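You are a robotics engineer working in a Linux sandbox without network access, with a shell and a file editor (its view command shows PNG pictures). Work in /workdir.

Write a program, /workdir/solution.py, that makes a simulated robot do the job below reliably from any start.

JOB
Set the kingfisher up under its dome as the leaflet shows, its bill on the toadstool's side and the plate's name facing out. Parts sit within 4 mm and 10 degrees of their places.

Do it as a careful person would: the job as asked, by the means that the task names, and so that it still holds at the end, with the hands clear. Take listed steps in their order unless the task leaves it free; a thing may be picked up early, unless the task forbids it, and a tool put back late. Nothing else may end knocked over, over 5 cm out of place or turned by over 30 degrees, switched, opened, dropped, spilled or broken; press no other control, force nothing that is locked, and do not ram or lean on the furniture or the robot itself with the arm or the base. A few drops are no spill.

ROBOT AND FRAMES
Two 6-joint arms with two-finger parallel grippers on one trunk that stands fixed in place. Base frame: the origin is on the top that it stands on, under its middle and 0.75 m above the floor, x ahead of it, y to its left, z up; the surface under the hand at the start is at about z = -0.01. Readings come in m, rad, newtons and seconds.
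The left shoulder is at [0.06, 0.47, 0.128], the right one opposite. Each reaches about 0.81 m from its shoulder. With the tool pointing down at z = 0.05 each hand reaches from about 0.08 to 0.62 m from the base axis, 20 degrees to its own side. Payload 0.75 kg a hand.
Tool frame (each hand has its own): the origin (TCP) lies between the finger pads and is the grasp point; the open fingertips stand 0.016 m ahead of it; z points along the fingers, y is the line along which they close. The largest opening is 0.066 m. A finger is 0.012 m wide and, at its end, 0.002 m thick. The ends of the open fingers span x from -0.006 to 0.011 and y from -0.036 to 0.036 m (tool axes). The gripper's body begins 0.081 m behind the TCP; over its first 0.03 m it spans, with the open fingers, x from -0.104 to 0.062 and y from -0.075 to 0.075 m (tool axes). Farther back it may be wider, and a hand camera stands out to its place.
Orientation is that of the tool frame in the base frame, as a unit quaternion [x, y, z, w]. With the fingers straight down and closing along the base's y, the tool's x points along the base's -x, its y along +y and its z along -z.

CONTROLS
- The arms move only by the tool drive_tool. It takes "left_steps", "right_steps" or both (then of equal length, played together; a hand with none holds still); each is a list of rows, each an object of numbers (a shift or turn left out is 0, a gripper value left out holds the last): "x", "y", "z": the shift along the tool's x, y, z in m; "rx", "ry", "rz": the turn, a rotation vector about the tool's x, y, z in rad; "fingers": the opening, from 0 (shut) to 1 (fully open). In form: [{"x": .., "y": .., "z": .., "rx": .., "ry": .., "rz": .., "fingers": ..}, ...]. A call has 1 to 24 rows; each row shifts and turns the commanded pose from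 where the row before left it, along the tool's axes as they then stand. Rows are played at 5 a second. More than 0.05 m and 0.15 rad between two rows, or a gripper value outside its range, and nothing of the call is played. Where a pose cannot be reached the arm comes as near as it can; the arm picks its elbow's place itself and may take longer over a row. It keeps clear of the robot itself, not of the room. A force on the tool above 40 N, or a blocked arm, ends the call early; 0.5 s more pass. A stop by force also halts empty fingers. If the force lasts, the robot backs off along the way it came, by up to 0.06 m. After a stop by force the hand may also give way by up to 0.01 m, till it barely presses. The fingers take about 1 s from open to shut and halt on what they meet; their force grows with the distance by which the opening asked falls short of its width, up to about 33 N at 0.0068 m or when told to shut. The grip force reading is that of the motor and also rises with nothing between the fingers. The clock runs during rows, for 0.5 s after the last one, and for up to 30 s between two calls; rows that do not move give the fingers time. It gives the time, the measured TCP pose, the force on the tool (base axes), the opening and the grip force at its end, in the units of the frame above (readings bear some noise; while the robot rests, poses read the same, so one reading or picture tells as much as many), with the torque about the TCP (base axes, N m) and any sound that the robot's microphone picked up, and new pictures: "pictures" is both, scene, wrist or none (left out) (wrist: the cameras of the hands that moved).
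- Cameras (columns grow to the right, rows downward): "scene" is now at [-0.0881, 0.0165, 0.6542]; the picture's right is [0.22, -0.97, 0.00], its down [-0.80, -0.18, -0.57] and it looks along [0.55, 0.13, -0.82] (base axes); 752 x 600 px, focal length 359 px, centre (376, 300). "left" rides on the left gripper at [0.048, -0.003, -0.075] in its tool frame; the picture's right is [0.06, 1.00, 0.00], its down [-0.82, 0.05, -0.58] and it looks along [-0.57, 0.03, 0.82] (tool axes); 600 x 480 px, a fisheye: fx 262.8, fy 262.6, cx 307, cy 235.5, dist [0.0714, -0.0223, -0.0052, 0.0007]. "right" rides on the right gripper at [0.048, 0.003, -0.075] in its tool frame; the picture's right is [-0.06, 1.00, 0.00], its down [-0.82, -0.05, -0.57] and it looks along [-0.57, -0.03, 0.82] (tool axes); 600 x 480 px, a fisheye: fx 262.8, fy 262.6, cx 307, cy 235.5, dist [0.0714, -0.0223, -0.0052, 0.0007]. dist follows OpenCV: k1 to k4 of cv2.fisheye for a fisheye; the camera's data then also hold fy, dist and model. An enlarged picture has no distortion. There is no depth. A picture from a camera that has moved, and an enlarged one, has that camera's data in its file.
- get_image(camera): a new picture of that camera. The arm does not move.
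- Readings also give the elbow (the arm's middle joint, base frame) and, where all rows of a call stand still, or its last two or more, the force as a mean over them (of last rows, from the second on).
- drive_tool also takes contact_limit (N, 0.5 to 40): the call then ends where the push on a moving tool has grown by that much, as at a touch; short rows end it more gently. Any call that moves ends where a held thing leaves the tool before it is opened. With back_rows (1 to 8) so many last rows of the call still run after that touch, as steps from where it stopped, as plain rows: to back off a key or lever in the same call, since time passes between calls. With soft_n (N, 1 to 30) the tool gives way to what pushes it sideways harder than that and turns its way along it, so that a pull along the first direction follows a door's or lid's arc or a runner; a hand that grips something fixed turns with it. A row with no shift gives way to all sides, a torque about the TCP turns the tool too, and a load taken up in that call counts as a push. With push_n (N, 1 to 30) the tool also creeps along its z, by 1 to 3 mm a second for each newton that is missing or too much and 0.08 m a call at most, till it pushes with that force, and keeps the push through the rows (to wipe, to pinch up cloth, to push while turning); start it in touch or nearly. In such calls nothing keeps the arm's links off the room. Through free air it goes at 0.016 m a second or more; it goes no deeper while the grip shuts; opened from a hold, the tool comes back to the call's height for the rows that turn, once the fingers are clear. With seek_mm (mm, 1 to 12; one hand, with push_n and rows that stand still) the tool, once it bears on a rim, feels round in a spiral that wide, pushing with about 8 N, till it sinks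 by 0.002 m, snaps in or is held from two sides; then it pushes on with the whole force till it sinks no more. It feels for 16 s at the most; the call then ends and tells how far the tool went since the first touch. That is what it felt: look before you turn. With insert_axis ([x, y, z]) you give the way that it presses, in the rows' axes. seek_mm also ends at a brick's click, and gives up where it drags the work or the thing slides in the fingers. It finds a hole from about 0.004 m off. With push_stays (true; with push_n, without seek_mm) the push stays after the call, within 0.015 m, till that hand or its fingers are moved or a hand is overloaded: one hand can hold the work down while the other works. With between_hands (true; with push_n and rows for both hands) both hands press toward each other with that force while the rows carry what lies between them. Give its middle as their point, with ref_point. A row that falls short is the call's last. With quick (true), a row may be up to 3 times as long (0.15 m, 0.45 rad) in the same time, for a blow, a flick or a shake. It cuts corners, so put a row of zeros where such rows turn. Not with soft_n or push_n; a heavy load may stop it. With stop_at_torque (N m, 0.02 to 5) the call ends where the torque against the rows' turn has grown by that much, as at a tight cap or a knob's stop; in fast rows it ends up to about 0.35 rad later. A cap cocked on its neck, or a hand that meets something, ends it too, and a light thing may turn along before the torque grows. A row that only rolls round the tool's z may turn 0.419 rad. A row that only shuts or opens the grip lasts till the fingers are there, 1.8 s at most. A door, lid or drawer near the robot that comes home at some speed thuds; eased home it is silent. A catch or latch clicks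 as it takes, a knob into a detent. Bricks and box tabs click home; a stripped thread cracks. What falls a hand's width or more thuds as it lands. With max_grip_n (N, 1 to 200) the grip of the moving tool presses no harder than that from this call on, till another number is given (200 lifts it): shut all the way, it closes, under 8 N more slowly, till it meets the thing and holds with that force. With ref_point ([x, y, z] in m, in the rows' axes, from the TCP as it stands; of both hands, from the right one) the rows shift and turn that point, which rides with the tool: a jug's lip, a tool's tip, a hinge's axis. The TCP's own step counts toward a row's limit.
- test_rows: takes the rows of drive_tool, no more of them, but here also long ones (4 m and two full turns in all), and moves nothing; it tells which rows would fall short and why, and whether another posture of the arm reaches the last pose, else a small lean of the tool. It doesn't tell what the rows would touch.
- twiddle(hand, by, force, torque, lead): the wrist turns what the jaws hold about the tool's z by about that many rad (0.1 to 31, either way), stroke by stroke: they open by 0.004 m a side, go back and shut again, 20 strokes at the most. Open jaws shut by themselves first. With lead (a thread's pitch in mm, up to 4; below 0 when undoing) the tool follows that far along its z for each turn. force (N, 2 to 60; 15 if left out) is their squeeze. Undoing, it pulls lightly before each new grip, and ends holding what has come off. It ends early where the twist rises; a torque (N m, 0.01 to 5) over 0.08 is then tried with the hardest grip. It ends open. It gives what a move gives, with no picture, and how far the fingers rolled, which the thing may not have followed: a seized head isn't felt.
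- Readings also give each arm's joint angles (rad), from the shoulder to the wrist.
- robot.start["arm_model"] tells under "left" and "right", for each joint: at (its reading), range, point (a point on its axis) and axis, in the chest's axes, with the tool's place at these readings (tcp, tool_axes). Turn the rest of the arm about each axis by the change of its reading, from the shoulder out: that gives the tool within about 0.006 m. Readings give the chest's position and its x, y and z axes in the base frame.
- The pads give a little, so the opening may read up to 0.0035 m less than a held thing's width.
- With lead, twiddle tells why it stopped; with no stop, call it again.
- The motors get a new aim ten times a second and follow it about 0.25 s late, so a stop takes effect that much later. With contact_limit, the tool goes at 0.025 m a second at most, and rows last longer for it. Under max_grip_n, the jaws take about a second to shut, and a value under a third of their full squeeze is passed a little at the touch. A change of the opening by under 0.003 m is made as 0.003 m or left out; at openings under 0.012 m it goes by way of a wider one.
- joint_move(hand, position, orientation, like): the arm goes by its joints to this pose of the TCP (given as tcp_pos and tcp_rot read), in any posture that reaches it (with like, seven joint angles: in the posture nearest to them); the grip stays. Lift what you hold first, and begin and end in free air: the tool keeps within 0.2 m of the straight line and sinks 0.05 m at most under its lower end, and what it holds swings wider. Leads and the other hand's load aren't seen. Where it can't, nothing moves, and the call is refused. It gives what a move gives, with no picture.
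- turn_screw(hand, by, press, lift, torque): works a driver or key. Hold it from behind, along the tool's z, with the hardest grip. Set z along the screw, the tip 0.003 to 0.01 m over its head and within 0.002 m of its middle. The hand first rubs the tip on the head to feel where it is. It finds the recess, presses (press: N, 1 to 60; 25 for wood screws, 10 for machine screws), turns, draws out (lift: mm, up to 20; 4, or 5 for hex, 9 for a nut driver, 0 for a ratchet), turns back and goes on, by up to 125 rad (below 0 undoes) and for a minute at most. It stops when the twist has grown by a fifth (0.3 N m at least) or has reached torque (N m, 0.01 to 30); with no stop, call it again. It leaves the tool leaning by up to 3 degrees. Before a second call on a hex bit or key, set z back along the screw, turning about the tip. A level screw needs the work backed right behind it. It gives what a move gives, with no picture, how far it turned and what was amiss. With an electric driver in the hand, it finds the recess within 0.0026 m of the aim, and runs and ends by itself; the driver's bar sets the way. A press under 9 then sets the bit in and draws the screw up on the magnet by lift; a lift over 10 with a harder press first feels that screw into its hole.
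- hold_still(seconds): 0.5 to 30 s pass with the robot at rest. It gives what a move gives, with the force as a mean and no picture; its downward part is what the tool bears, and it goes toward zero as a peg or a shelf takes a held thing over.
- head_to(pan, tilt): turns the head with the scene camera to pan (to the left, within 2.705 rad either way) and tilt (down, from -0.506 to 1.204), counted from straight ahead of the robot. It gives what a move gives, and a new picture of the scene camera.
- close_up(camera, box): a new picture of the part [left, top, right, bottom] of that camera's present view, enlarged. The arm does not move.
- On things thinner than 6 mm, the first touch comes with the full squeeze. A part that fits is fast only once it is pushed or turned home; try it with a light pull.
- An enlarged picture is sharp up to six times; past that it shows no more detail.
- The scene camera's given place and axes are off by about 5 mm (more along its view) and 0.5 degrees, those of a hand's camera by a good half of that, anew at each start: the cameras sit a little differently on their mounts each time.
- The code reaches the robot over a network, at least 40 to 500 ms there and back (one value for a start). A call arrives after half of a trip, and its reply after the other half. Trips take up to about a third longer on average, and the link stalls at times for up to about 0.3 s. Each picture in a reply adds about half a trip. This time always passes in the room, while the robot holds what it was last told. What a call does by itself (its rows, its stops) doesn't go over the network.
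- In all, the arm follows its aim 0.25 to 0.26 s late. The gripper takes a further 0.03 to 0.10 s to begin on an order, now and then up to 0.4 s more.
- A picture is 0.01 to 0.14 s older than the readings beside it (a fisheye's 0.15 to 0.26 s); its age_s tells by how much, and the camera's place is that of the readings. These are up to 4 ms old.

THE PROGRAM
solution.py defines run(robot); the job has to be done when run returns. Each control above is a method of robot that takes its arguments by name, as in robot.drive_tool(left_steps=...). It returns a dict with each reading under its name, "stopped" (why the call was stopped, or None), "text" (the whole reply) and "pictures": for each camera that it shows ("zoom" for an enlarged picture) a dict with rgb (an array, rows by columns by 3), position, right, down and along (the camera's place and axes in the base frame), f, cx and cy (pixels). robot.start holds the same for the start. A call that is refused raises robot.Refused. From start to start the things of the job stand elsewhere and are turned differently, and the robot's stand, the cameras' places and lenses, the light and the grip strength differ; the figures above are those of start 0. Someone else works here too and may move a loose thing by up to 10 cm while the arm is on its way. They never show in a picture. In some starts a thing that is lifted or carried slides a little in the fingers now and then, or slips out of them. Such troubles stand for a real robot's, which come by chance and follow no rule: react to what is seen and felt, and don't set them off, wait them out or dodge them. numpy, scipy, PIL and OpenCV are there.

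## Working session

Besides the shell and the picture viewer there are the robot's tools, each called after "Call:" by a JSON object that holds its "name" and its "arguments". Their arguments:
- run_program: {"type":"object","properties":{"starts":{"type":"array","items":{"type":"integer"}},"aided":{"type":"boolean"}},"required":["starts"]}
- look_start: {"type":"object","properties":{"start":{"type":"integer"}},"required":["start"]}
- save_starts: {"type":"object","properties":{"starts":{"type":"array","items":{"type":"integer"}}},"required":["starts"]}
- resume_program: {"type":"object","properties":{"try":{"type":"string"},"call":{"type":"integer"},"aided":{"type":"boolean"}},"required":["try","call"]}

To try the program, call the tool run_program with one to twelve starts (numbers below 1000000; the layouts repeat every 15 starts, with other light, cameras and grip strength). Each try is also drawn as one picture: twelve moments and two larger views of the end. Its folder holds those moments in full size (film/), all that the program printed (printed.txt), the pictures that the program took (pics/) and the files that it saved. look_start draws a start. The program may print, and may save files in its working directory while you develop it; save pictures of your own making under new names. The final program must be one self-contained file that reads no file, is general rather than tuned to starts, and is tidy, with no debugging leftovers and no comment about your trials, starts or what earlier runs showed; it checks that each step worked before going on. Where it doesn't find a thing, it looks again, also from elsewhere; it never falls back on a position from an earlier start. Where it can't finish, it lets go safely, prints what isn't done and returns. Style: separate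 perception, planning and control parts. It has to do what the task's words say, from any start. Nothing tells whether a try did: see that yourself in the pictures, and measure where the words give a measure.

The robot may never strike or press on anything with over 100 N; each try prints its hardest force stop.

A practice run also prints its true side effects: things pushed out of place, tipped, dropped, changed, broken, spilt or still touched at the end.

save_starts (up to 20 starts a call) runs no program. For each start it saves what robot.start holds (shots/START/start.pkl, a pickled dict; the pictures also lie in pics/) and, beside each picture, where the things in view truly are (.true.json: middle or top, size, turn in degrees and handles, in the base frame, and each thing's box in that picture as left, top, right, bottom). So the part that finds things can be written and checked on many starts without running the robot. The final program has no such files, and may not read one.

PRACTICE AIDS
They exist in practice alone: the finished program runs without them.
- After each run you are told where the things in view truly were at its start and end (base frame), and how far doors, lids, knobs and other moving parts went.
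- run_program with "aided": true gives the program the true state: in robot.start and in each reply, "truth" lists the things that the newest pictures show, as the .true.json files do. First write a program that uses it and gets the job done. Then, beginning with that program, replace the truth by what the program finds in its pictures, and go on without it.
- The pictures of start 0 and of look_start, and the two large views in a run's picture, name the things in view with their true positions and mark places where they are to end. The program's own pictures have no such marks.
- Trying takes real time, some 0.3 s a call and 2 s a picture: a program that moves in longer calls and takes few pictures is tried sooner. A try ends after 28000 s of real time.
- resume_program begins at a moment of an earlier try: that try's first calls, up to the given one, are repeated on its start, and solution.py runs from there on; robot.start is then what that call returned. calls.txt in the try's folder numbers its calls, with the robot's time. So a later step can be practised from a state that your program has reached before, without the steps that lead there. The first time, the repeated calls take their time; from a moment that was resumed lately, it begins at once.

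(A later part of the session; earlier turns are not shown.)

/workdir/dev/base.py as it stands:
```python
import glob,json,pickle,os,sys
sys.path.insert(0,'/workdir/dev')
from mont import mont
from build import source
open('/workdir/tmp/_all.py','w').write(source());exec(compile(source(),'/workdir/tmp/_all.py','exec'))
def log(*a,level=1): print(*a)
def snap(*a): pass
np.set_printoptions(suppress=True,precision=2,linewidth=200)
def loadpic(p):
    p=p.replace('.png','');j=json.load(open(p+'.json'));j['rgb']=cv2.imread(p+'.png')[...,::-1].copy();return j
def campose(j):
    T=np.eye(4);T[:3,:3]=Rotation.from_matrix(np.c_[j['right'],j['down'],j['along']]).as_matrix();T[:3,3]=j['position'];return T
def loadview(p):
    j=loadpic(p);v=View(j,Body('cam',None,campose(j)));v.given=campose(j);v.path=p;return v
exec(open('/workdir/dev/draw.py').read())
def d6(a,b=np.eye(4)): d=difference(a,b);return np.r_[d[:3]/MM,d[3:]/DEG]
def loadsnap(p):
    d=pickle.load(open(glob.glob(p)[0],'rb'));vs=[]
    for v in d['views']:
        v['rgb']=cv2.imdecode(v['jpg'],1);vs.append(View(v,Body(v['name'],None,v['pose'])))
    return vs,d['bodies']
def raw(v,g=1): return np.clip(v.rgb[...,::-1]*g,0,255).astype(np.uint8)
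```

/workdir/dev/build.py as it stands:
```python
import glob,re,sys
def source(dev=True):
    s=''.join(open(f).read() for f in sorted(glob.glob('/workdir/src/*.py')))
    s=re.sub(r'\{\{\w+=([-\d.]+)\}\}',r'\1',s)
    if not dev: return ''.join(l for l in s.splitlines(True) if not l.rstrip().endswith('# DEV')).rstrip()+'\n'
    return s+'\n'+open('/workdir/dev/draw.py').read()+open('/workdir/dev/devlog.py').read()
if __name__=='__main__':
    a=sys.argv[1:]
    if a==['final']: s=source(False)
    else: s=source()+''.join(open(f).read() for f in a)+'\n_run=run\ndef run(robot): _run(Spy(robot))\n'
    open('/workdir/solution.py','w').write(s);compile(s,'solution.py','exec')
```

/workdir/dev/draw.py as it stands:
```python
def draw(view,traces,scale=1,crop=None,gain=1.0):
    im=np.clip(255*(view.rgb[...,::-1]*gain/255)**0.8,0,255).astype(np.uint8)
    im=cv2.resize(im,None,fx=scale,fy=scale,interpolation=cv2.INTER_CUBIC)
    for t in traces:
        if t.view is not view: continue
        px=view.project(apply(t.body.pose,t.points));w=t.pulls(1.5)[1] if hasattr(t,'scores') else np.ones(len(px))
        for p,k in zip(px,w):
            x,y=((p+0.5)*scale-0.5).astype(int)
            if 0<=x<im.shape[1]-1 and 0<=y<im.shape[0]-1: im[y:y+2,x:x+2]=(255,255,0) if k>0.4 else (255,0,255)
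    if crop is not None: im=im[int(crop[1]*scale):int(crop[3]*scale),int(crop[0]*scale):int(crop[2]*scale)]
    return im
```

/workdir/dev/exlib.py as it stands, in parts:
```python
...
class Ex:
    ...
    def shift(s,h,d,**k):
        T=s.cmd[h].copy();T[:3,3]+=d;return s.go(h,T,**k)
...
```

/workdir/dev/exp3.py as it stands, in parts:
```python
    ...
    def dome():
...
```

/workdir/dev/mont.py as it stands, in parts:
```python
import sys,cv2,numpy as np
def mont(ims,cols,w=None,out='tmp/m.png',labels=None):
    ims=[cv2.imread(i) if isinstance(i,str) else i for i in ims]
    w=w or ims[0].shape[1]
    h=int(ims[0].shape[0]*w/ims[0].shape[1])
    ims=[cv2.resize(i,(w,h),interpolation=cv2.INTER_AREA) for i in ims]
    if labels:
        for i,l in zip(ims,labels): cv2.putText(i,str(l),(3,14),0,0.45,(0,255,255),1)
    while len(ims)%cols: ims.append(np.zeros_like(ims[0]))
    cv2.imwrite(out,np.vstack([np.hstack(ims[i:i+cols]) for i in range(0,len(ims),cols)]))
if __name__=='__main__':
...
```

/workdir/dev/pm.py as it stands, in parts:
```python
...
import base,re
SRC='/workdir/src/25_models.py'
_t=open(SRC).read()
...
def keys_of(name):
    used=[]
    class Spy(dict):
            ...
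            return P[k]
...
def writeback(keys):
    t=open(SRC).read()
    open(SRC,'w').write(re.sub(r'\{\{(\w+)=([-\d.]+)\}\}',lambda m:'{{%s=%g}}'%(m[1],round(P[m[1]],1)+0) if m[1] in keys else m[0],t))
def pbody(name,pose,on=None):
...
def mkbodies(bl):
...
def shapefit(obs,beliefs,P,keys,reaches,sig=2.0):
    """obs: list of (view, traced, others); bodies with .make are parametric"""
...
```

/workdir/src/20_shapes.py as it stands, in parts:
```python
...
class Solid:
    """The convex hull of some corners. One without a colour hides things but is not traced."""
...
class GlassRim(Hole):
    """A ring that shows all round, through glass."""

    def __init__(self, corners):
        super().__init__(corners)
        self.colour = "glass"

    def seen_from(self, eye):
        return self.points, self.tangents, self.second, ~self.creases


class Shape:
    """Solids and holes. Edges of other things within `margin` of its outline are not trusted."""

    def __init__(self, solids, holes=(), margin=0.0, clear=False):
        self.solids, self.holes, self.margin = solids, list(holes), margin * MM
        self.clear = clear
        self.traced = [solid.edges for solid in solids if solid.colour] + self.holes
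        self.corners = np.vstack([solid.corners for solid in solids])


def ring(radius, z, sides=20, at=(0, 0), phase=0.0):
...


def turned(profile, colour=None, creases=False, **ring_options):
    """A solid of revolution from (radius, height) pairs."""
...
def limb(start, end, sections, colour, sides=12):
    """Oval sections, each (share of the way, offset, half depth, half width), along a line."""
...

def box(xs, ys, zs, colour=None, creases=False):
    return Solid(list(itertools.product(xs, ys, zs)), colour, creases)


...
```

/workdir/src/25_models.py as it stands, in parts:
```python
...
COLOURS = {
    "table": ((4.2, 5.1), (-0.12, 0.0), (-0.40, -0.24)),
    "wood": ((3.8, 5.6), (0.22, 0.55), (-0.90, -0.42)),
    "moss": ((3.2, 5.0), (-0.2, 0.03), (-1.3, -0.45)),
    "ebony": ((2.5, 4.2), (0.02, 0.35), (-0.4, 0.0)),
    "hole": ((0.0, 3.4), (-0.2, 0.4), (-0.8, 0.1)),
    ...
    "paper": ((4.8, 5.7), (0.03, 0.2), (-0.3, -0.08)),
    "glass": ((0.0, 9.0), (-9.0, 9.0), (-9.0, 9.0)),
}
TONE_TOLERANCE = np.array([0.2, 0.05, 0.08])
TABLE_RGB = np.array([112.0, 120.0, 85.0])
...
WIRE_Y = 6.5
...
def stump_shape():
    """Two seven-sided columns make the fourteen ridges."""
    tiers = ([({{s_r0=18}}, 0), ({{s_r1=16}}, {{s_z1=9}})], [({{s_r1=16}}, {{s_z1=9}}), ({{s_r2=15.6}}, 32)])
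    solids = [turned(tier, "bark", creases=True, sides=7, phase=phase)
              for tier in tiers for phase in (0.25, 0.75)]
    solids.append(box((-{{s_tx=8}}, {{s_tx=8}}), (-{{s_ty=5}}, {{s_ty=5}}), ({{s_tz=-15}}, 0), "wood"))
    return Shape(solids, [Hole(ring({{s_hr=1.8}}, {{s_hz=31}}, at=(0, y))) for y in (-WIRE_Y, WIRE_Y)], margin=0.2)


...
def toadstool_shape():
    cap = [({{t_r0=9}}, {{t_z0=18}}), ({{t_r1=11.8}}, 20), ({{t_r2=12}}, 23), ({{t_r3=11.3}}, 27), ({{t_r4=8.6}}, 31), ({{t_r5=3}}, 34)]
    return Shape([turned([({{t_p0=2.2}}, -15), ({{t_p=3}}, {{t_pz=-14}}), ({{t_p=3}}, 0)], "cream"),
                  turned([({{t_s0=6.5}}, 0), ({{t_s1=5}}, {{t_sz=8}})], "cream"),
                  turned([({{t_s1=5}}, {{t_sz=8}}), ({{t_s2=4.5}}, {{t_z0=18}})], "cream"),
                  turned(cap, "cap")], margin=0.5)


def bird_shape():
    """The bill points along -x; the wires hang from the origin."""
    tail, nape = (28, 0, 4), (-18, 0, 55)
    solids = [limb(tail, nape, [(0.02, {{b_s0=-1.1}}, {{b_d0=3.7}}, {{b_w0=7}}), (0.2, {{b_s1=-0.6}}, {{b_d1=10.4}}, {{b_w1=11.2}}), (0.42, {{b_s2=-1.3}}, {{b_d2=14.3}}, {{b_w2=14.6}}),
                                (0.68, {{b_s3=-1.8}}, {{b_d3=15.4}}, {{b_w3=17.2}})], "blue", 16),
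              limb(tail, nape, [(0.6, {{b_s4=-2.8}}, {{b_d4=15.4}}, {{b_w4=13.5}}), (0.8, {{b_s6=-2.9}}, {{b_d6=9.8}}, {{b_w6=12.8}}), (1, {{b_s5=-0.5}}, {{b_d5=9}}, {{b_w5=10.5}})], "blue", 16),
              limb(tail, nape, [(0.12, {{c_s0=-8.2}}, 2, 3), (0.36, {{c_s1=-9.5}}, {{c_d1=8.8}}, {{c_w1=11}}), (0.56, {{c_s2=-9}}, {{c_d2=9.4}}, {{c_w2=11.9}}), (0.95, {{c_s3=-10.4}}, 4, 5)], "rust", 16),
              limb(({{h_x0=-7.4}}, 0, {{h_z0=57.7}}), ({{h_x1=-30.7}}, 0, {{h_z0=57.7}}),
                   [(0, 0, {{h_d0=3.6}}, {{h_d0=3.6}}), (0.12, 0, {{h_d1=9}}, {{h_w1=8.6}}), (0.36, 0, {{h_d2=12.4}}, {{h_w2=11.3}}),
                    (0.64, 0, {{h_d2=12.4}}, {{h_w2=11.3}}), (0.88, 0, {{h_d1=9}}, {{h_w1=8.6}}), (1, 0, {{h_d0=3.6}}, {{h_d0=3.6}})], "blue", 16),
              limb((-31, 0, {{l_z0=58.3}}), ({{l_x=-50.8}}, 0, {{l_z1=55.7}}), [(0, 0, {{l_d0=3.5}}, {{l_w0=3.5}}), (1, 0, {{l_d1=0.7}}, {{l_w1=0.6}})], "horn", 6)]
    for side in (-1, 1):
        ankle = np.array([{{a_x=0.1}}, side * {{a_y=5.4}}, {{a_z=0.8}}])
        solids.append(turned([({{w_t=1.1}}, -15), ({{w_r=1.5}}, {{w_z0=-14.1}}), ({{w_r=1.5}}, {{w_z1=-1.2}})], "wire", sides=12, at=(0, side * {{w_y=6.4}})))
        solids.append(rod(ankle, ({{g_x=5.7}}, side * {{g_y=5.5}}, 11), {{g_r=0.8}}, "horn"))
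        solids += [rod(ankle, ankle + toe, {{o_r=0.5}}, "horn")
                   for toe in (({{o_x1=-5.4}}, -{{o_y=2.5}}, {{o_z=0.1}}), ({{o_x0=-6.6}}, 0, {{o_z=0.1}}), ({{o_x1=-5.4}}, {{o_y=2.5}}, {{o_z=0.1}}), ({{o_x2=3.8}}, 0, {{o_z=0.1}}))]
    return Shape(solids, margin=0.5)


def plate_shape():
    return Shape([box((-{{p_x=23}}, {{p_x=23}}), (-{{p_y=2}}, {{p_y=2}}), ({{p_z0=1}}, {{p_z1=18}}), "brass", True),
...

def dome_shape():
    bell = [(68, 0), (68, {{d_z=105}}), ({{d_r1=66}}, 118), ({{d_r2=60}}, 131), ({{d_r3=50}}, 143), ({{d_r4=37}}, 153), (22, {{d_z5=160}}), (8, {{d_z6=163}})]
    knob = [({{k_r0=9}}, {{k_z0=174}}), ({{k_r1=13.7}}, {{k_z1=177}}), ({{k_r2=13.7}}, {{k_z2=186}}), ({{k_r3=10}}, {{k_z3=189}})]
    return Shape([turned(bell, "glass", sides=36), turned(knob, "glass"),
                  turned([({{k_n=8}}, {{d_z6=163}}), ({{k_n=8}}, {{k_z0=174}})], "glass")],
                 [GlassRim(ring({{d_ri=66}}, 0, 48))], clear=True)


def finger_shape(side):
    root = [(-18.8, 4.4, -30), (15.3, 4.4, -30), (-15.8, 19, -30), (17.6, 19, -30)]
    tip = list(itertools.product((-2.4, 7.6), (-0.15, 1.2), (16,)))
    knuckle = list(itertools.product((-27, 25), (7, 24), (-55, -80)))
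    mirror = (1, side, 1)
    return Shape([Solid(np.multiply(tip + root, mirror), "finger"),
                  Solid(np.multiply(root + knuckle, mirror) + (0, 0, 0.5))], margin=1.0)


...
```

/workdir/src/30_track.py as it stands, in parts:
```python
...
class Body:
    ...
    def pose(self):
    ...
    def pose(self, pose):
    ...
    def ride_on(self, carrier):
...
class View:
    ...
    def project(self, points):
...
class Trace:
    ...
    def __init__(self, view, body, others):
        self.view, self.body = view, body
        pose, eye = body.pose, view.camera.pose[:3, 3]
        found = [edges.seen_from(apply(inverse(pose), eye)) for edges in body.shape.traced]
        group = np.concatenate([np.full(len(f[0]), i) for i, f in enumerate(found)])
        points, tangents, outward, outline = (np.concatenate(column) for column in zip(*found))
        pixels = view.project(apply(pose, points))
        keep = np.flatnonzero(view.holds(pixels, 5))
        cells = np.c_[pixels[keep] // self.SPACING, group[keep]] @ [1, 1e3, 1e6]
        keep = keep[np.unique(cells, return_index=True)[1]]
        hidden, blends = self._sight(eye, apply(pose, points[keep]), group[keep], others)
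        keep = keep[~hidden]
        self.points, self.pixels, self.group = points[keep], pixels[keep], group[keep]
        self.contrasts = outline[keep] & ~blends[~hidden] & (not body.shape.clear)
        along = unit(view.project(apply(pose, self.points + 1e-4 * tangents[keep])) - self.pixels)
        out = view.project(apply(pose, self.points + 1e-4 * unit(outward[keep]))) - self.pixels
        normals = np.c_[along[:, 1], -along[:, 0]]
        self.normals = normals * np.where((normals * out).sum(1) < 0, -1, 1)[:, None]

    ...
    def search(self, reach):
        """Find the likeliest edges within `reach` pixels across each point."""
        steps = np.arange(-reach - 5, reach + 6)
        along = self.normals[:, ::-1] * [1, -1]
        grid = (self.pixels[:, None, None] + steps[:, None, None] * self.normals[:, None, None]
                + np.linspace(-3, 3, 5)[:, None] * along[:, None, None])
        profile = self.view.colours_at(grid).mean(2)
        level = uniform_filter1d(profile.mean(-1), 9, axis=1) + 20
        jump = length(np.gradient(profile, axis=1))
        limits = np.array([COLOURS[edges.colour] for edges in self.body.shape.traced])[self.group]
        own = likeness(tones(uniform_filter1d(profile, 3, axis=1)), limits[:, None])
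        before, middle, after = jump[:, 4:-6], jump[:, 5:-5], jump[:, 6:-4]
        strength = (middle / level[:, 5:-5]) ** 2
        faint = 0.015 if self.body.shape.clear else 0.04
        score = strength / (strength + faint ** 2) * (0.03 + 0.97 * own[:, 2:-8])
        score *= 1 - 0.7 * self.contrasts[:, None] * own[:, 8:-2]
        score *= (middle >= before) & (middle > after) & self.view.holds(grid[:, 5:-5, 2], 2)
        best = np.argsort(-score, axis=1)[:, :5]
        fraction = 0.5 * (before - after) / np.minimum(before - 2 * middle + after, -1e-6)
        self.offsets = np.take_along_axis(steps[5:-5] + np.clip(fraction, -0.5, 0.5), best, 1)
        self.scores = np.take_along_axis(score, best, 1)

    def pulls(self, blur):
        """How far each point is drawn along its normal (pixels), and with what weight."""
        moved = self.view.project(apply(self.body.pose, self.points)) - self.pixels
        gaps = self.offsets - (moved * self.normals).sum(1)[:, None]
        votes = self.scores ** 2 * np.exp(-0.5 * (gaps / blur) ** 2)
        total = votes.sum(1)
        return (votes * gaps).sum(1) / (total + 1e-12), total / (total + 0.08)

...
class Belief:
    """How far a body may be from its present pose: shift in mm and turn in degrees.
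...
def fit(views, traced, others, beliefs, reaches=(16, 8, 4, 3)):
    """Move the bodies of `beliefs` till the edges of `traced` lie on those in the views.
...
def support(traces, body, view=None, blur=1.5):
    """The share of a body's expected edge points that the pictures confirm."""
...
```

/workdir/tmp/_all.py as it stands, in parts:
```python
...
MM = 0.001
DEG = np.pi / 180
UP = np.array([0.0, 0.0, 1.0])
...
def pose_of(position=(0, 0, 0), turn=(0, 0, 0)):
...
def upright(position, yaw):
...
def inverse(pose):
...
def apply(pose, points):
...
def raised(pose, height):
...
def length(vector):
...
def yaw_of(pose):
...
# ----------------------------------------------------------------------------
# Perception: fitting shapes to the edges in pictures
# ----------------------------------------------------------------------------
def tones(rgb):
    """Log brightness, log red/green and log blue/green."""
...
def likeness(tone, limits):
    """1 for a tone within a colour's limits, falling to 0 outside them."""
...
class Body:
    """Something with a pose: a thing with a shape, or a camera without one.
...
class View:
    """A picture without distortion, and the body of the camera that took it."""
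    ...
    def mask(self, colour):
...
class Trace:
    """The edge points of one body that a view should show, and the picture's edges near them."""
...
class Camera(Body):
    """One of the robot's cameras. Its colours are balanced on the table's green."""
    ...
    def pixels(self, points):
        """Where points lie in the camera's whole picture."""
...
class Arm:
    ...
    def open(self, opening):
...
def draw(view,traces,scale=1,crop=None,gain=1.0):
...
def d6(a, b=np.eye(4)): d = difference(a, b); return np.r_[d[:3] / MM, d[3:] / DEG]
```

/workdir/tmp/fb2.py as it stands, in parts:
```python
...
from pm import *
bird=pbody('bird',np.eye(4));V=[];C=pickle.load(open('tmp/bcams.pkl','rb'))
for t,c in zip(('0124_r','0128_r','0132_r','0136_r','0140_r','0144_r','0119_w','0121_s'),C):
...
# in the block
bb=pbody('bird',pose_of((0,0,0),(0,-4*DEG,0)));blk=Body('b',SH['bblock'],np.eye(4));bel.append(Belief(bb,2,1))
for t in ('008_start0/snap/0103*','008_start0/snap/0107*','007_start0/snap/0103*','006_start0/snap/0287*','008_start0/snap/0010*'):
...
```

View /workdir/tmp/m.png

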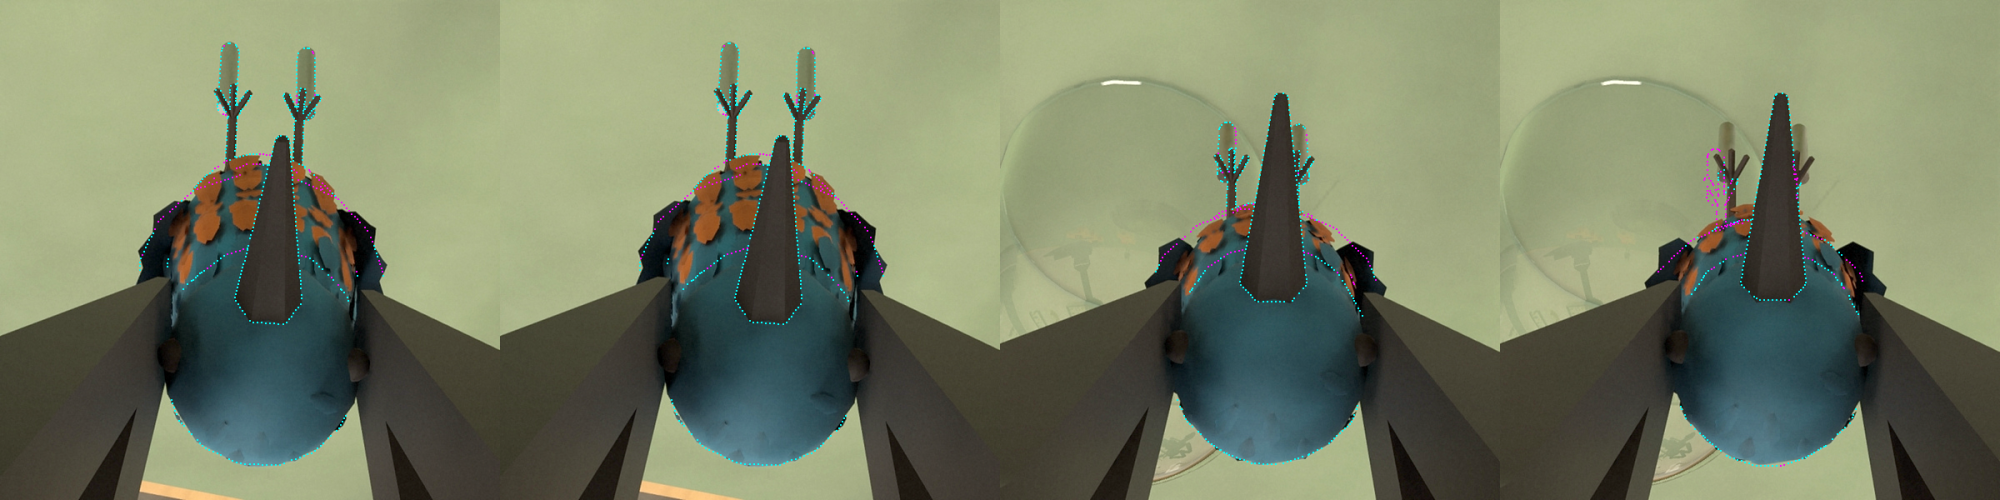

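```bash
cd /workdir; python3 - <<'E'
import re
s=open('src/25_models.py').read()
def setp(k,f):
    global s
    s=re.sub(r'\{\{%s=([-\d.]+)\}\}'%k,lambda m:'{{%s=%g}}'%(k,round(f(float(m[1])),1)),s)
for k in('l_z0','l_z1','a_z','w_z0'): setp(k,lambda v:v*1.01+1.15)
setp('l_x',lambda v:v*1.01)
s=s.replace('tail, nape = (28, 0, 4), (-18, 0, 55)','tail, nape = (28.3, 0, 5.2), (-18.2, 0, 56.7)').replace('side * {{w_y=6.4}}','side * WIRE_Y').replace('}}, -15), ({{w_r','}}, -14), ({{w_r').replace('}}, 11), {{g_r','}}, 12), {{g_r')
s=re.sub(r'\{\{w_z1=[-\d.]+\}\}','0',s)
a=s.index('              limb(({{h_x0');b=s.index('              limb((-31')
s=s[:a]+'              egg(({{h_x=-19.4}}, 0, {{h_z=60}}), ({{h_a=12}}, {{h_b=11}}, {{h_c=11.5}}), "blue"),\n'+s[b:]
s=s.replace("return Shape(solids, margin=0.5)\n\n\ndef plate","return Shape(solids, margin=0.5, ragged=True)\n\n\ndef plate")
open('src/25_models.py','w').write(s)
s=open('src/20_shapes.py').read()
s=s.replace('''def box(xs''','''def egg(centre, radii, colour):
    ball = np.vstack([ring(np.sin(angle), np.cos(angle), 16) for angle in np.linspace(0.2, np.pi - 0.2, 9)])
    return Solid(centre + ball * radii, colour)


def box(xs''').replace('''margin=0.0, clear=False):''','''margin=0.0, clear=False, ragged=False):''').replace('self.clear = clear','self.clear, self.ragged = clear, ragged').replace('''outline are not trusted."""''','''outline are not trusted.

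    A clear shape hides nothing; a ragged one has no true edges within its own colour.
    """''')
open('src/20_shapes.py','w').write(s)
s=open('src/30_track.py').read()
s=s.replace("        keep = keep[~hidden]\n","        hidden |= blends & body.shape.ragged\n        keep = keep[~hidden]\n")
open('src/30_track.py','w').write(s)
s=open('tmp/fb2.py').read()
s=s.replace("C=pickle.load(open('tmp/bcams.pkl','rb'))","C=[raised(c,.001) for c in pickle.load(open('tmp/bcams.pkl','rb'))]").replace('Belief(bb,2,1)','Belief(bb,(1,.3,.1),1)')
open('tmp/fb2.py','w').write(s)
E
python3 tmp/fb2.py | tail -2 | sed 's/np.float64//g'
cat > tmp/fp.py <<'E'
import sys;sys.path.insert(0,'dev')
from pm import *
ims=[]
for name,run,idx,tags in (('stump','006',3,'0010 0022 0032 0037 0043 0049 0073'),('bulrush','006',6,'0078 0090 0101 0106 0112 0118 0142'),('toadstool','006',8,None),('plate','008',5,'0010 0013 0021 0026 0031')):
    fs=[glob.glob(f'runs/{run}_start0/snap/{t}*.pkl')[0] for t in tags.split()] if tags else [glob.glob(f'runs/{run}_start0/snap/*{name}_{t}.pkl')[0] for t in 'hover at lift30 over h27 h19 back'.split()]
    obs=[];bel=[];V=[];parts=[]
    for f in fs:
        vs,b=loadsnap(f);B=mkbodies(b);part=pbody(name,b[idx][1]);B.pop(idx);tag=f.split('_')[-1][:-4]
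        host=B[0] if tag[0] in 'ob' or tag[1].isdigit() else B[1 if name in('bulrush','toadstool') else 2]
        hand=[o for o in B if o.name=='left'][0];vs[0].camera.ride_on(hand)
        for o in B:
            if o.name=='finger': o.ride_on(hand)
        part.ride_on(host);seated=tag in('hover','at','near','back')
        if seated: part.local[2,3]=0
        bel+=[Belief(hand,3,1),Belief(part,(1,1,.02 if seated else 2),(3,3,3 if name in('stump','plate') else .01))]
        for v in vs: obs.append((v,[part,host],B));V.append(v)
        parts.append((part,hand))
    ks=keys_of(name);tr=shapefit(obs,bel,P,ks,(8,6,5,4,3,3),sig=1);writeback(ks)
    print(name,np.array([support(tr,p,v) for (p,h),v in zip(parts,V[::2])]))
    for p,h in parts[2:-1]: print(d6(inverse(h.pose)@p.pose)[:3])
    for i in (2,4):
        v=V[2*i];px=v.project(apply(parts[i][0].pose,parts[i][0].shape.corners));c=px.mean(0)*0+(px.min(0)+px.max(0))/2;r=np.ptp(px,axis=0).max()/2+15
        ims.append(draw(v,tr,3,np.clip([c[0]-r,c[1]-r,c[0]+r,c[1]+r],0,600),1.3))
mont([cv2.resize(i,(450,450)) for i in ims],4)
E
python3 tmp/fp.py
```

```text
b_s0=-0.99, b_d0=3.16, b_w0=6.97, b_s1=-0.67, b_d1=10.44, b_w1=11.23, b_s2=-1.31, b_d2=14.25, b_w2=14.81, b_s3=-2.02, b_d3=15.38, b_w3=17.31, b_s4=-2.89, b_d4=15.55, b_w4=13.28?, b_s6=-2.41?, b_d6=9.37?, b_w6=13.38, b_s5=-0.78, b_d5=9.26, b_w5=10.48, c_s0=-8.29, c_s1=-9.84?, c_d1=8.57?, c_w1=10.91, c_s2=-8.13?, c_d2=10.31?, c_w2=12.62?, c_s3=-10.24, h_x=-19.25, h_z=60.27, h_a=12.51, h_b=11.49, h_c=11.63, l_z0=59.76, l_x=-51.16, l_z1=57.21, l_d0=3.40, l_w0=3.51, l_d1=0.61, l_w1=0.56, a_x=0.12, a_y=5.45, a_z=1.98, w_t=1.09, w_r=1.53, w_z0=-12.97, g_x=5.62, g_y=5.54, g_r=0.76, o_x1=-5.43, o_y=2.53, o_z=0.10, o_x0=-6.58, o_x2=3.76, o_r=0.51
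[(0.7), (0.67), (0.67), (0.76), (0.69), (0.72), (0.64), 0.0, (0.49), (0.51), (0.42), (0.61), (0.5), (0.3)] [-0.53  0.11  0.02 -0.17 -5.65  0.08]
s_r0=18.68, s_r1=15.80, s_z1=6.64, s_r2=15.75, s_tx=8.01?, s_ty=4.87?, s_tz=-14.89?, s_hr=1.74, s_hz=30.90
stump [0.64 0.6  0.58 0.68 0.6  0.63 0.73]
[ 5.09  0.3  32.43]
[ 5.05  0.27 32.35]
[ 5.02  0.25 32.34]
[ 4.94  0.22 32.39]
r_p0=1.26?, r_p=1.98, r_pz=-13.51?, r_c=4.39, r_cz=3.82, r_s0=1.98, r_s1=2.02, r_z0=66.27?, r_h0=4.06?, r_h=6.38, r_z1=68.98, r_z2=96.79, r_h3=2.88, r_z3=101.04, r_t=0.80, r_z4=109.72?
bulrush [0.85 0.84 0.81 0.77 0.76 0.74 0.77]
[37.73  0.61 85.22]
[37.7   0.52 84.97]
[37.64  0.5  85.18]
[37.51  0.44 85.21]
t_r0=9.19?, t_z0=18.05?, t_r1=11.47, t_r2=11.85, t_r3=11.70, t_r4=8.53, t_r5=3.29, t_p0=1.94, t_p=3.03, t_pz=-13.32?, t_s0=6.50, t_s1=5.02, t_sz=6.58, t_s2=4.69?
toadstool [0.59 0.61 0.58 0.57 0.66 0.65 0.69]
[12.99  0.07 28.85]
[13.26 -0.09 27.61]
[13.13 -0.07 28.07]
[13.01 -0.05 28.44]
p_x=22.72, p_y=1.89, p_z0=0.16, p_z1=17.92, p_tx=15.01, p_ty=1.87?, p_tz=-9.26?
plate [0.79 0.83 0.83 0.88 0.87]
[ 7.59  0.18 16.84]
[ 7.97  0.22 16.26]
```

View /workdir/tmp/m.png

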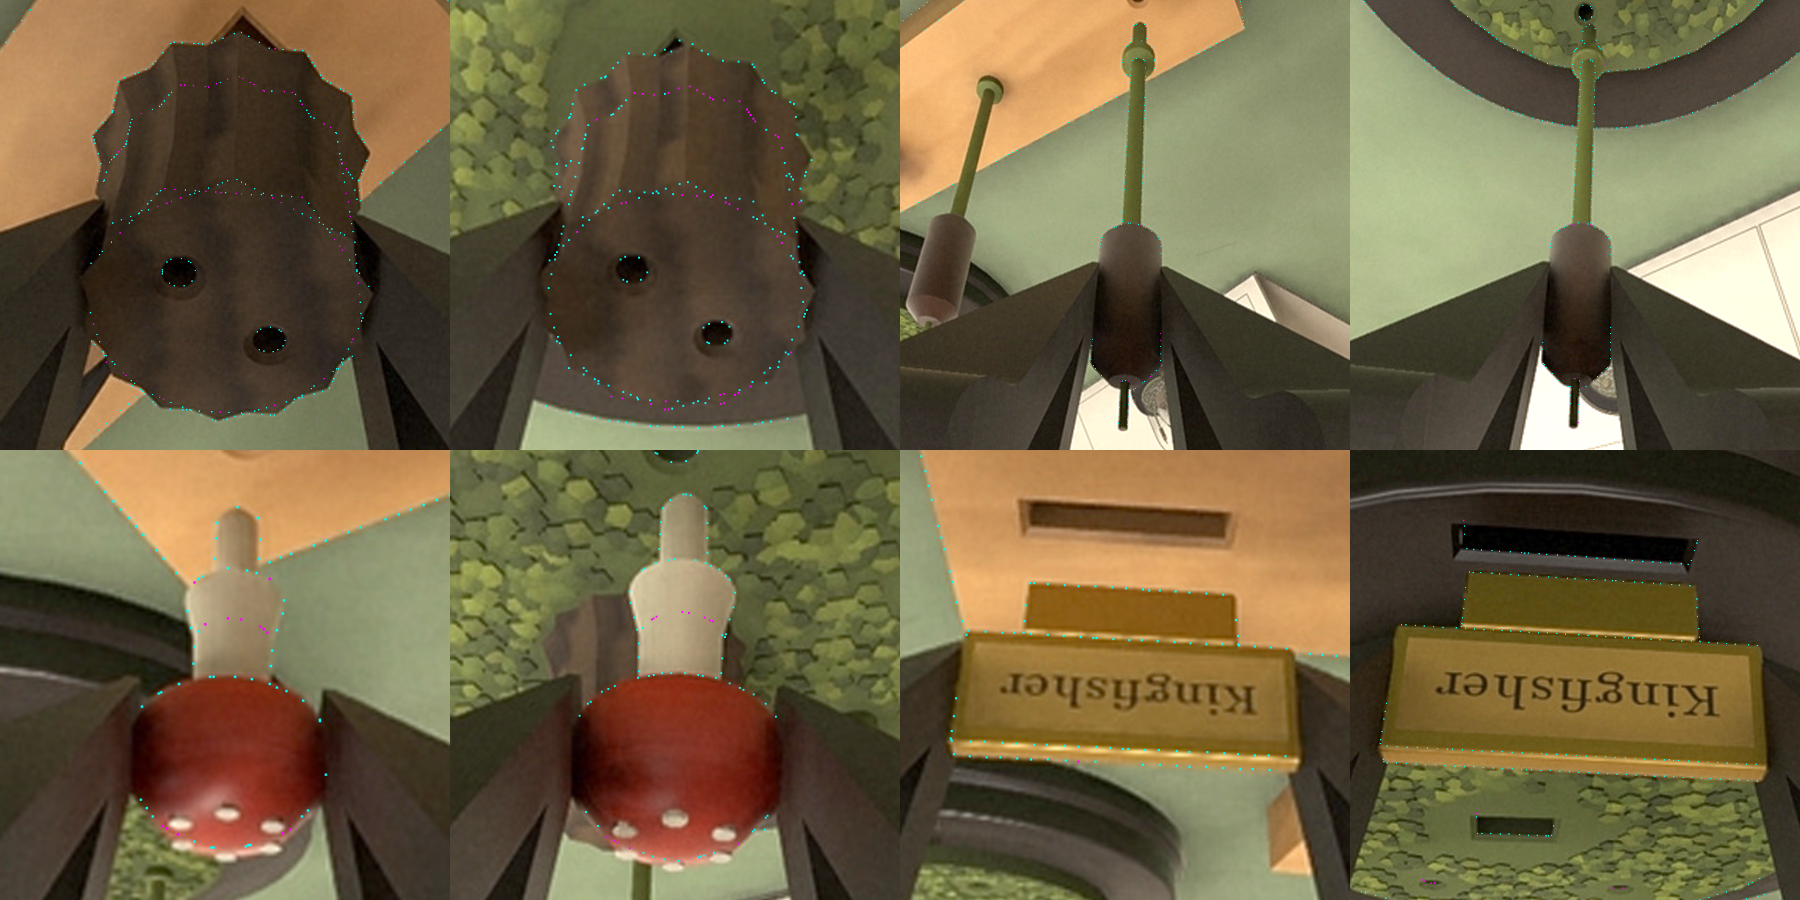

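```bash
cd /workdir; python3 - <<'E'
import re
s=open('src/25_models.py').read()
s=s.replace('turned(tier, "bark", creases=True, sides=7','turned(tier, "bark", sides=7').replace('for y in (-WIRE_Y, WIRE_Y)], margin=0.2)','for y in (-WIRE_Y, WIRE_Y)],\n                 margin=0.2, ragged=True)').replace('turned(cap, "cap")], margin=0.5)','turned(cap, "cap")], margin=0.5, ragged=True)')
a=s.index('def dome_shape');b=s.index('def finger_shape')
s=s[:a]+'''def dome_shape():
    bell = [(68, 0)] + [(68 * np.cos(angle), {{d_z=97}} + {{d_h=66}} * np.sin(angle)) for angle in np.linspace(0, 1.45, 12)]
    knob = [({{k_r0=9}}, {{k_z0=174}}), ({{k_r1=13.7}}, {{k_z1=178}}), ({{k_r2=13.7}}, {{k_z2=185}}), ({{k_r3=10}}, 189)]
    return Shape([turned(bell, "glass", sides=36), turned(knob, "glass"), turned([(12, 162), (9, 174)])],
                 [GlassRim(ring({{d_ri=66.7}}, {{d_rz=0}}, 48))], clear=True)


'''+s[b:]
s=s.replace('''    "glass": ((0.0, 9.0), (-9.0, 9.0), (-9.0, 9.0)),
''','''    "glass": ((0.0, 9.0), (-9.0, 9.0), (-9.0, 9.0)),
    "glass rim": ((0.0, 9.0), (-0.25, 0.1), (-0.5, 0.0)),
''')
open('src/25_models.py','w').write(s)
s=open('src/20_shapes.py').read()
s=s.replace('''"""A ring that shows all round, through glass."""''','''"""The middle of a pale band that shows all round, through glass."""

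    WIDTH = 2.5 * MM''').replace('self.colour = "glass"','self.colour = "glass rim"')
open('src/20_shapes.py','w').write(s)
s=open('src/30_track.py').read()
s=s.replace('''        before, middle, after =''','''        band = np.array([isinstance(edges, GlassRim) for edges in self.body.shape.traced])[self.group]
        if band.any():
            jump[band] = self._paleness(profile[band])
            own[band] = np.roll(own[band], -3, axis=1)
        before, middle, after =''').replace('''    def pulls(self''','''    def _paleness(self, profile):
        """By how much a band as wide as the dome's rim is paler than both its sides."""
        depth = length(self.body.pose[:3, 3] - self.view.camera.pose[:3, 3])
        half = int(np.clip(0.5 * GlassRim.WIDTH * self.view.f / depth + 2, 2, 5))
        pale = gaussian_filter1d(profile @ (-0.2, 0.3, 0.7), 0.3 * half, axis=1)
        inner, outer = np.roll(pale, half, axis=1), np.roll(pale, -half, axis=1)
        return np.maximum(pale - (inner + outer) / 2 - 0.35 * abs(inner - outer), 0)

    def pulls(self''')
open('src/30_track.py','w').write(s)
E
cat > tmp/fd.py <<'E'
import sys;sys.path.insert(0,'dev')
from pm import *
obs=[];bel=[];V=[];parts=[]
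for tag in 'h80 h35 at l30 o130 o60 o20 end'.split():
    vs,b=loadsnap(f'runs/008_start0/snap/*dome_{tag}.pkl');B=mkbodies(b[1:]);vs=vs[:2]
    hand=[o for o in B if o.name=='left'][0];vs[0].camera.ride_on(hand)
    for o in B:
        if o.name=='finger': o.ride_on(hand)
    d=pbody('dome',upright(dict(l30=(.249,-.12,.012),o130=(.334,.105,.141),o60=(.338,.102,.069),o20=(.338,.106,.024),end=(.339,.109,.017)).get(tag,(.246,-.123,-.01))+np.array([.003,.005,-.005]),0))
    tab=tag in('h80','h35','at');host=[] if tab or tag=='l30' else [B[0]]
    fit(vs[1:],[d],B,[Belief(d,(5,5,.1 if tab else 3),(.05,.05,.01) if tab else (2,2,.01))],(16,8,4))
    fit(vs[:1],[d]+host,B,[Belief(hand,8,2)],(40,25,12,6))
    bel+=[Belief(hand,3,1),Belief(d,(3,3,.1 if tab else 3),(.1,.1,.01) if tab else (2,2,.01))]
    for v in vs: obs.append((v,[d]+host,B));V.append(v)
    parts.append((d,hand))
ks=keys_of('dome');tr=shapefit(obs,bel,P,ks,(12,10,8,6,5,4,3,3),sig=1.5);writeback(ks)
for i,(p,h) in enumerate(parts): print(np.array([support(tr,p,v) for v in V[2*i:2*i+2]]),d6(p.pose),d6(inverse(h.pose)@p.pose@pose_of(UP*.181))[:3],d6(h.local,loadsnap(f"runs/008_start0/snap/*dome_{'h80 h35 at l30 o130 o60 o20 end'.split()[i]}.pkl")[1][10][1]))
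mont([cv2.resize(draw(V[i],tr,gain=1.2),(600,600)) for i in (0,4,8,14,1,5,9,13)],4,500)
E
python3 tmp/fd.py
```

```text
d_z=92.57, d_h=70.46?, k_r0=9.00?, k_z0=174.00?, k_r1=13.39, k_z1=180.39?, k_r2=13.54, k_z2=184.80, k_r3=10.70?, d_ri=66.17, d_rz=-0.61
[0.58 0.8 ] [ 251.63 -117.74  -15.16    0.01    0.14    0.  ] [-25.77  -5.51 120.48] [  4.1  -14.17   7.22   7.71   1.42   0.33]
[0.57 0.77] [ 251.74 -117.74  -15.17   -0.02    0.03    0.  ] [-5.4  -5.77 39.73] [  6.14 -10.92   2.1    9.06   0.92  -1.64]
[0.37 0.83] [ 251.93 -117.65  -15.14   -0.02    0.02    0.  ] [ -3.18 -10.95   5.87] [-1.49 -4.07 -6.26  2.7  -0.47 -1.39]
[0.61 0.85] [ 255.69 -116.97   -1.8     0.18    1.67    0.  ] [-12.52 -23.72  36.46] [-11.17   1.17  11.71   4.77  -5.09  -1.2 ]
[0.63 0.8 ] [337.77 107.95 133.02  -1.32   2.65   0.  ] [-15.95 -31.88  41.08] [-15.92 -11.17  22.77   6.72  -2.11   0.39]
[0.57 0.86] [344.09 106.17  60.05  -0.75  -0.36   0.  ] [-13.93 -21.65  27.88] [-7.29 -6.44 13.85  5.45  1.51  0.47]
[0.64 0.82] [345.59 111.92  11.76   0.11  -0.34  -0.  ] [-18.23 -17.07  39.82] [-6.74  1.28 22.54  4.2   1.06 -0.45]
[0.65 0.86] [348.64 111.48   1.76  -3.01   2.1   -0.04] [ -4.74 -28.72  74.71] [ 4.54 -8.31  0.5   6.69  3.09  1.14]
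```

View /workdir/tmp/m.png

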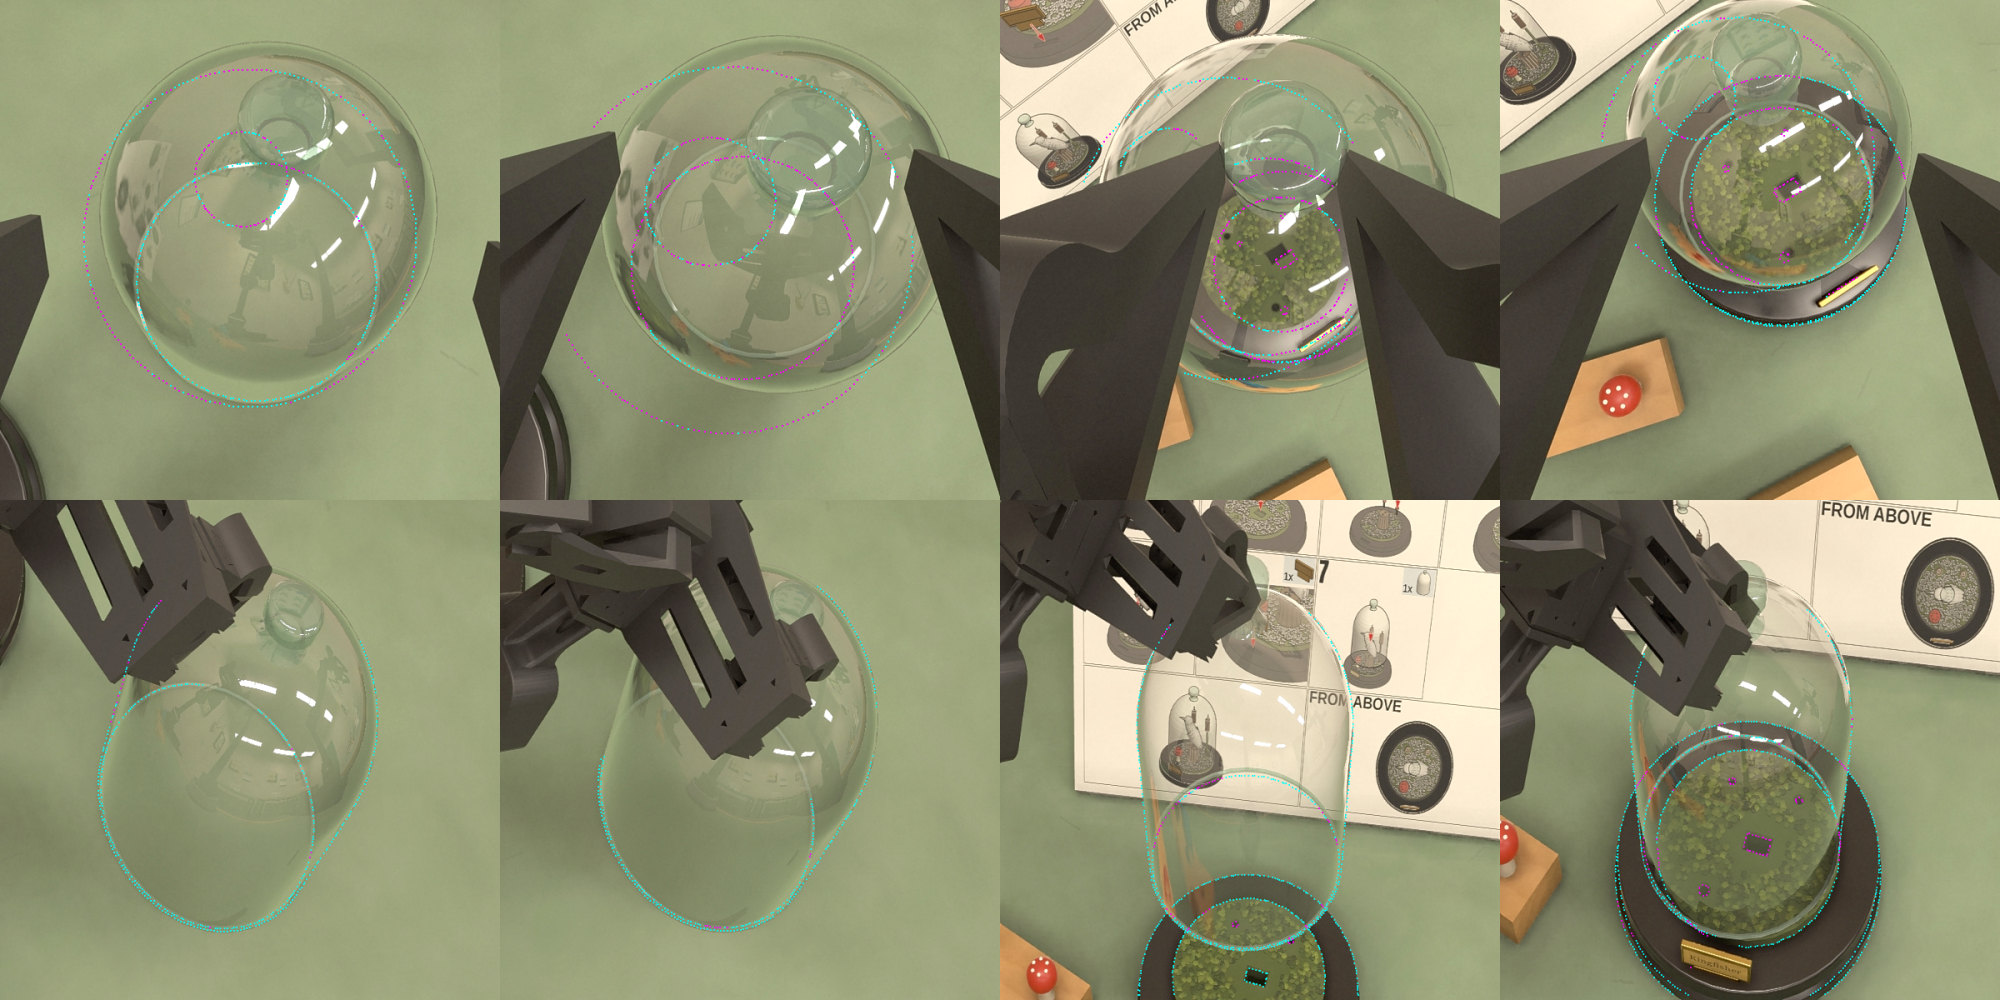

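```bash
cd /workdir; cat > src/35_search.py <<'E'
# ----------------------------------------------------------------------------
# Perception: searching for things whose place is not known
# ----------------------------------------------------------------------------

def grid(*axes):
    return np.stack(np.meshgrid(*axes, indexing="ij"), -1)


def sample(image, pixels):
    return cv2.remap(image, pixels.astype(np.float32), None, cv2.INTER_LINEAR)


class EdgeMap:
    """How strongly, and in which direction, edges run near each pixel of a view."""

    def __init__(self, view, spread):
        self.view = view
        level = cv2.blur(view.smooth.mean(-1), (9, 9))[..., None] + 20
        down, right = np.array(np.gradient(view.smooth, axis=(0, 1))) / level
        tensor = np.dstack([(right * right - down * down).sum(-1), 2 * (right * down).sum(-1)])
        energy = (right * right + down * down).sum(-1)
        tensor, energy = (cv2.GaussianBlur(image, (0, 0), spread) for image in (tensor, energy))
        self.field = tensor / (energy + 2 * np.percentile(energy, 25) + 1e-5)[..., None]

    def scores(self, trace, shifts, group=None):
        """How well a trace (or one of its edge groups) lies on edges after each shift."""
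        chosen = np.flatnonzero((trace.group == group) | (group is None))
        chosen = chosen[::1 + len(chosen) // 120]
        if len(chosen) < 10:
            return np.zeros(len(shifts))
        points, (x, y) = apply(trace.body.pose, trace.points[chosen]), trace.normals[chosen].T
        found = sample(self.field, self.view.project(points + shifts[:, None]))
        agreement = (found * np.c_[x * x - y * y, 2 * x * y]).sum(-1)
        return np.maximum(4 * agreement - 3 * length(found), 0).mean(1)


class TopView:
    """A view of the table, redrawn from above as if everything lay at one height."""

    CELL = 4 * MM

    def __init__(self, view, level):
        self.places = grid(np.arange(-0.15, 0.85, self.CELL), np.arange(-0.6, 0.7, self.CELL), [level])[:, :, 0]
        self.tones = tones(sample(view.smooth, view.project(self.places)))

    def matches(self, pattern, radius, yaws, count=1):
        """The best poses, each with its score, of a pattern: x and y in mm to weights by colour."""
        span = np.arange(-int(radius / self.CELL), int(radius / self.CELL) + 1) * self.CELL / MM
        around = grid(span, span, [0])[:, :, 0]
        shares = {colour: likeness(self.tones, np.array(COLOURS[colour])).astype(np.float32)
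                  for colour in pattern(span, span)}
        scores = []
        for yaw in yaws:
            local = apply(upright((0, 0, 0), -yaw), around)
            weights = pattern(local[..., 0], local[..., 1])
            total = sum(np.maximum(weight, 0).sum() for weight in weights.values())
            scores.append(sum(cv2.filter2D(shares[colour], -1, np.float32(weight / total))
                              for colour, weight in weights.items()))
        best, turn, found = np.max(scores, 0), np.argmax(scores, 0), []
        for _ in range(count):
            at = np.unravel_index(best.argmax(), best.shape)
            found.append((upright(self.places[at], yaws[turn[at]]), best[at]))
            best[length(self.places - self.places[at]) < 0.06] = -1
        return found


def plinth_pattern(x, y):
    radius = np.hypot(x, y)
    return {"moss": 1.0 * (radius < 60), "ebony": 1.0 * (abs(radius - 77) < 12) - 0.5 * (radius < 60)}


def block_pattern(half_length, half_width):
    def pattern(x, y):
        beyond = np.maximum(abs(x) - half_length, abs(y) - half_width)
        return {"wood": 1.0 * (beyond < 4) - (abs(beyond - 16) < 8)}
    return pattern


def leaflet_pattern(x, y):
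    """The lower edge of the printed face, with the table before and beside it."""
    return {"paper": 1.0 * (abs(x) < 205) * (abs(y - 22) < 18),
            "table": 1.0 * (abs(x) < 210) * (abs(y + 22) < 18) + 3.0 * (abs(abs(x) - 240) < 20) * (abs(y - 10) < 20)}


def search_dome(view, dome, level, others):
    """The likeliest places of the dome on the table, each with its score, best first."""
    edges, found = EdgeMap(view, 0.8), []
    steps = np.arange(-0.05, 0.05, 2 * MM)
    shifts = grid(steps, steps, [0]).reshape(-1, 3)
    table = view.mask("table").astype(np.float32)
    for centre in grid(np.arange(0, 0.65, 0.1), np.arange(-0.4, 0.55, 0.1), [level]).reshape(-1, 3):
        trace = Trace(view, Body(dome.name, dome.shape, pose_of(centre)), others)
        under = sample(table, view.project(centre + shifts[:, None] + ring(55, 0, 12) * MM)).mean(1)
        scores = edges.scores(trace, shifts) * np.minimum(2 * under, 1)
        found.append((pose_of(centre + shifts[scores.argmax()]), scores.max()))
    return sorted(found, key=lambda match: -match[1])


E
python3 - <<'E'
s=open('/workdir/src/25_models.py').read()
s=s.replace('''def finger_shape''','''def leaflet_shape():
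    """A tent of card; the origin is the middle of the printed face's lower edge."""
    return Shape([Solid([(x, y, z) for x in (-210, 210) for y, z in ((0, 0), (193, 0), (96, 265))], "paper")])


def finger_shape''').replace('bell = [(68, 0)] + [(68 *','bell = [({{d_r=67.6}}, 0)] + [({{d_r=67.6}} *')
open('/workdir/src/25_models.py','w').write(s)
E
cat > tmp/det.py <<'E'
import sys,time;sys.path.insert(0,'dev')
from base import *
class R: pass
for n in sorted(map(int,os.listdir('shots'))):
    r=R();r.start=pickle.load(open(f'shots/{n}/start.pkl','rb'));T={t['name']:t for t in json.load(open(f'shots/{n}/pics/000_scene.true.json'))['things']}
    cam=Camera(r,'scene');v=View(r.start['pictures']['scene'],cam,cam.gains);t0=time.time();o=f'{n:3d}'
    def rep(nm,ms,mod=360,off=0):
        t=T[nm];p,s=ms[0];e=(apply(p,(0,off,0))-t['centre'])[:2]/MM
        return f' | {length(e):3.0f} {(yaw_of(p)/DEG-t["yaw"]+mod/2)%mod-mod/2:3.0f} {s:.2f} {ms[1][1]:.2f}'
    o+=rep('mossy plinth',TopView(v,.015).matches(plinth_pattern,.095,[0],2),1)
    tv=TopView(v,.002)
    o+=rep('bird block',tv.matches(block_pattern(105,30),.14,np.arange(0,180,5)*DEG,2),180)+rep('groundwork block',tv.matches(block_pattern(85,25),.14,np.arange(0,180,5)*DEG,2),180)
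    o+=rep('kingfisher leaflet',TopView(v,-.01).matches(leaflet_pattern,.27,np.arange(0,360,4)*DEG,2),off=.096)
    t1=time.time();ms=search_dome(v,Body('d',dome_shape(),np.eye(4)),-.01,[]);ms=[ms[0]]+[m for m in ms if length(m[0][:3,3]-ms[0][0][:3,3])>.03]
    print(o+rep('knobbed dome',ms,1),f'{t1-t0:.1f} {time.time()-t1:.1f}')
E
python3 tmp/det.py
```

```text
  0 |   7   0 0.96 0.38 |   5   1 0.72 0.70 |   9  -1 0.91 0.68 |  14  -0 0.96 0.92 |   5   0 0.57 0.30 1.1 1.4
  1 |   9   0 0.96 0.31 |   4   0 0.78 0.75 |   1  -1 0.92 0.72 |   4   3 0.94 0.89 |   4   0 0.49 0.29 1.0 1.4
  2 |  10   0 0.97 0.35 | 201  20 0.79 0.69 |  14   1 0.91 0.68 |  13  -3 0.83 0.80 |   3   0 0.53 0.27 1.0 1.4
  3 |   4   0 0.96 0.37 | 153  -1 0.76 0.75 |   9  -1 0.92 0.74 |   9  -0 0.93 0.88 |   4   0 0.57 0.26 1.1 1.4Traceback (most recent call last):
  File "/workdir/tmp/det.py", line 10, in <module>
    o+=rep('mossy plinth',TopView(v,.015).matches(plinth_pattern,.095,[0],2),1)
       ~~~^^^^^^^^^^^^^^^^^^^^^^^^^^^^^^^^^^^^^^^^^^^^^^^^^^^^^^^^^^^^^^^^^^^^^
  File "/workdir/tmp/det.py", line 8, in rep
    t=T[nm];p,s=ms[0];e=(apply(p,(0,off,0))-t['centre'])[:2]/MM
      ~^^^^
KeyError: 'mossy plinth'
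```

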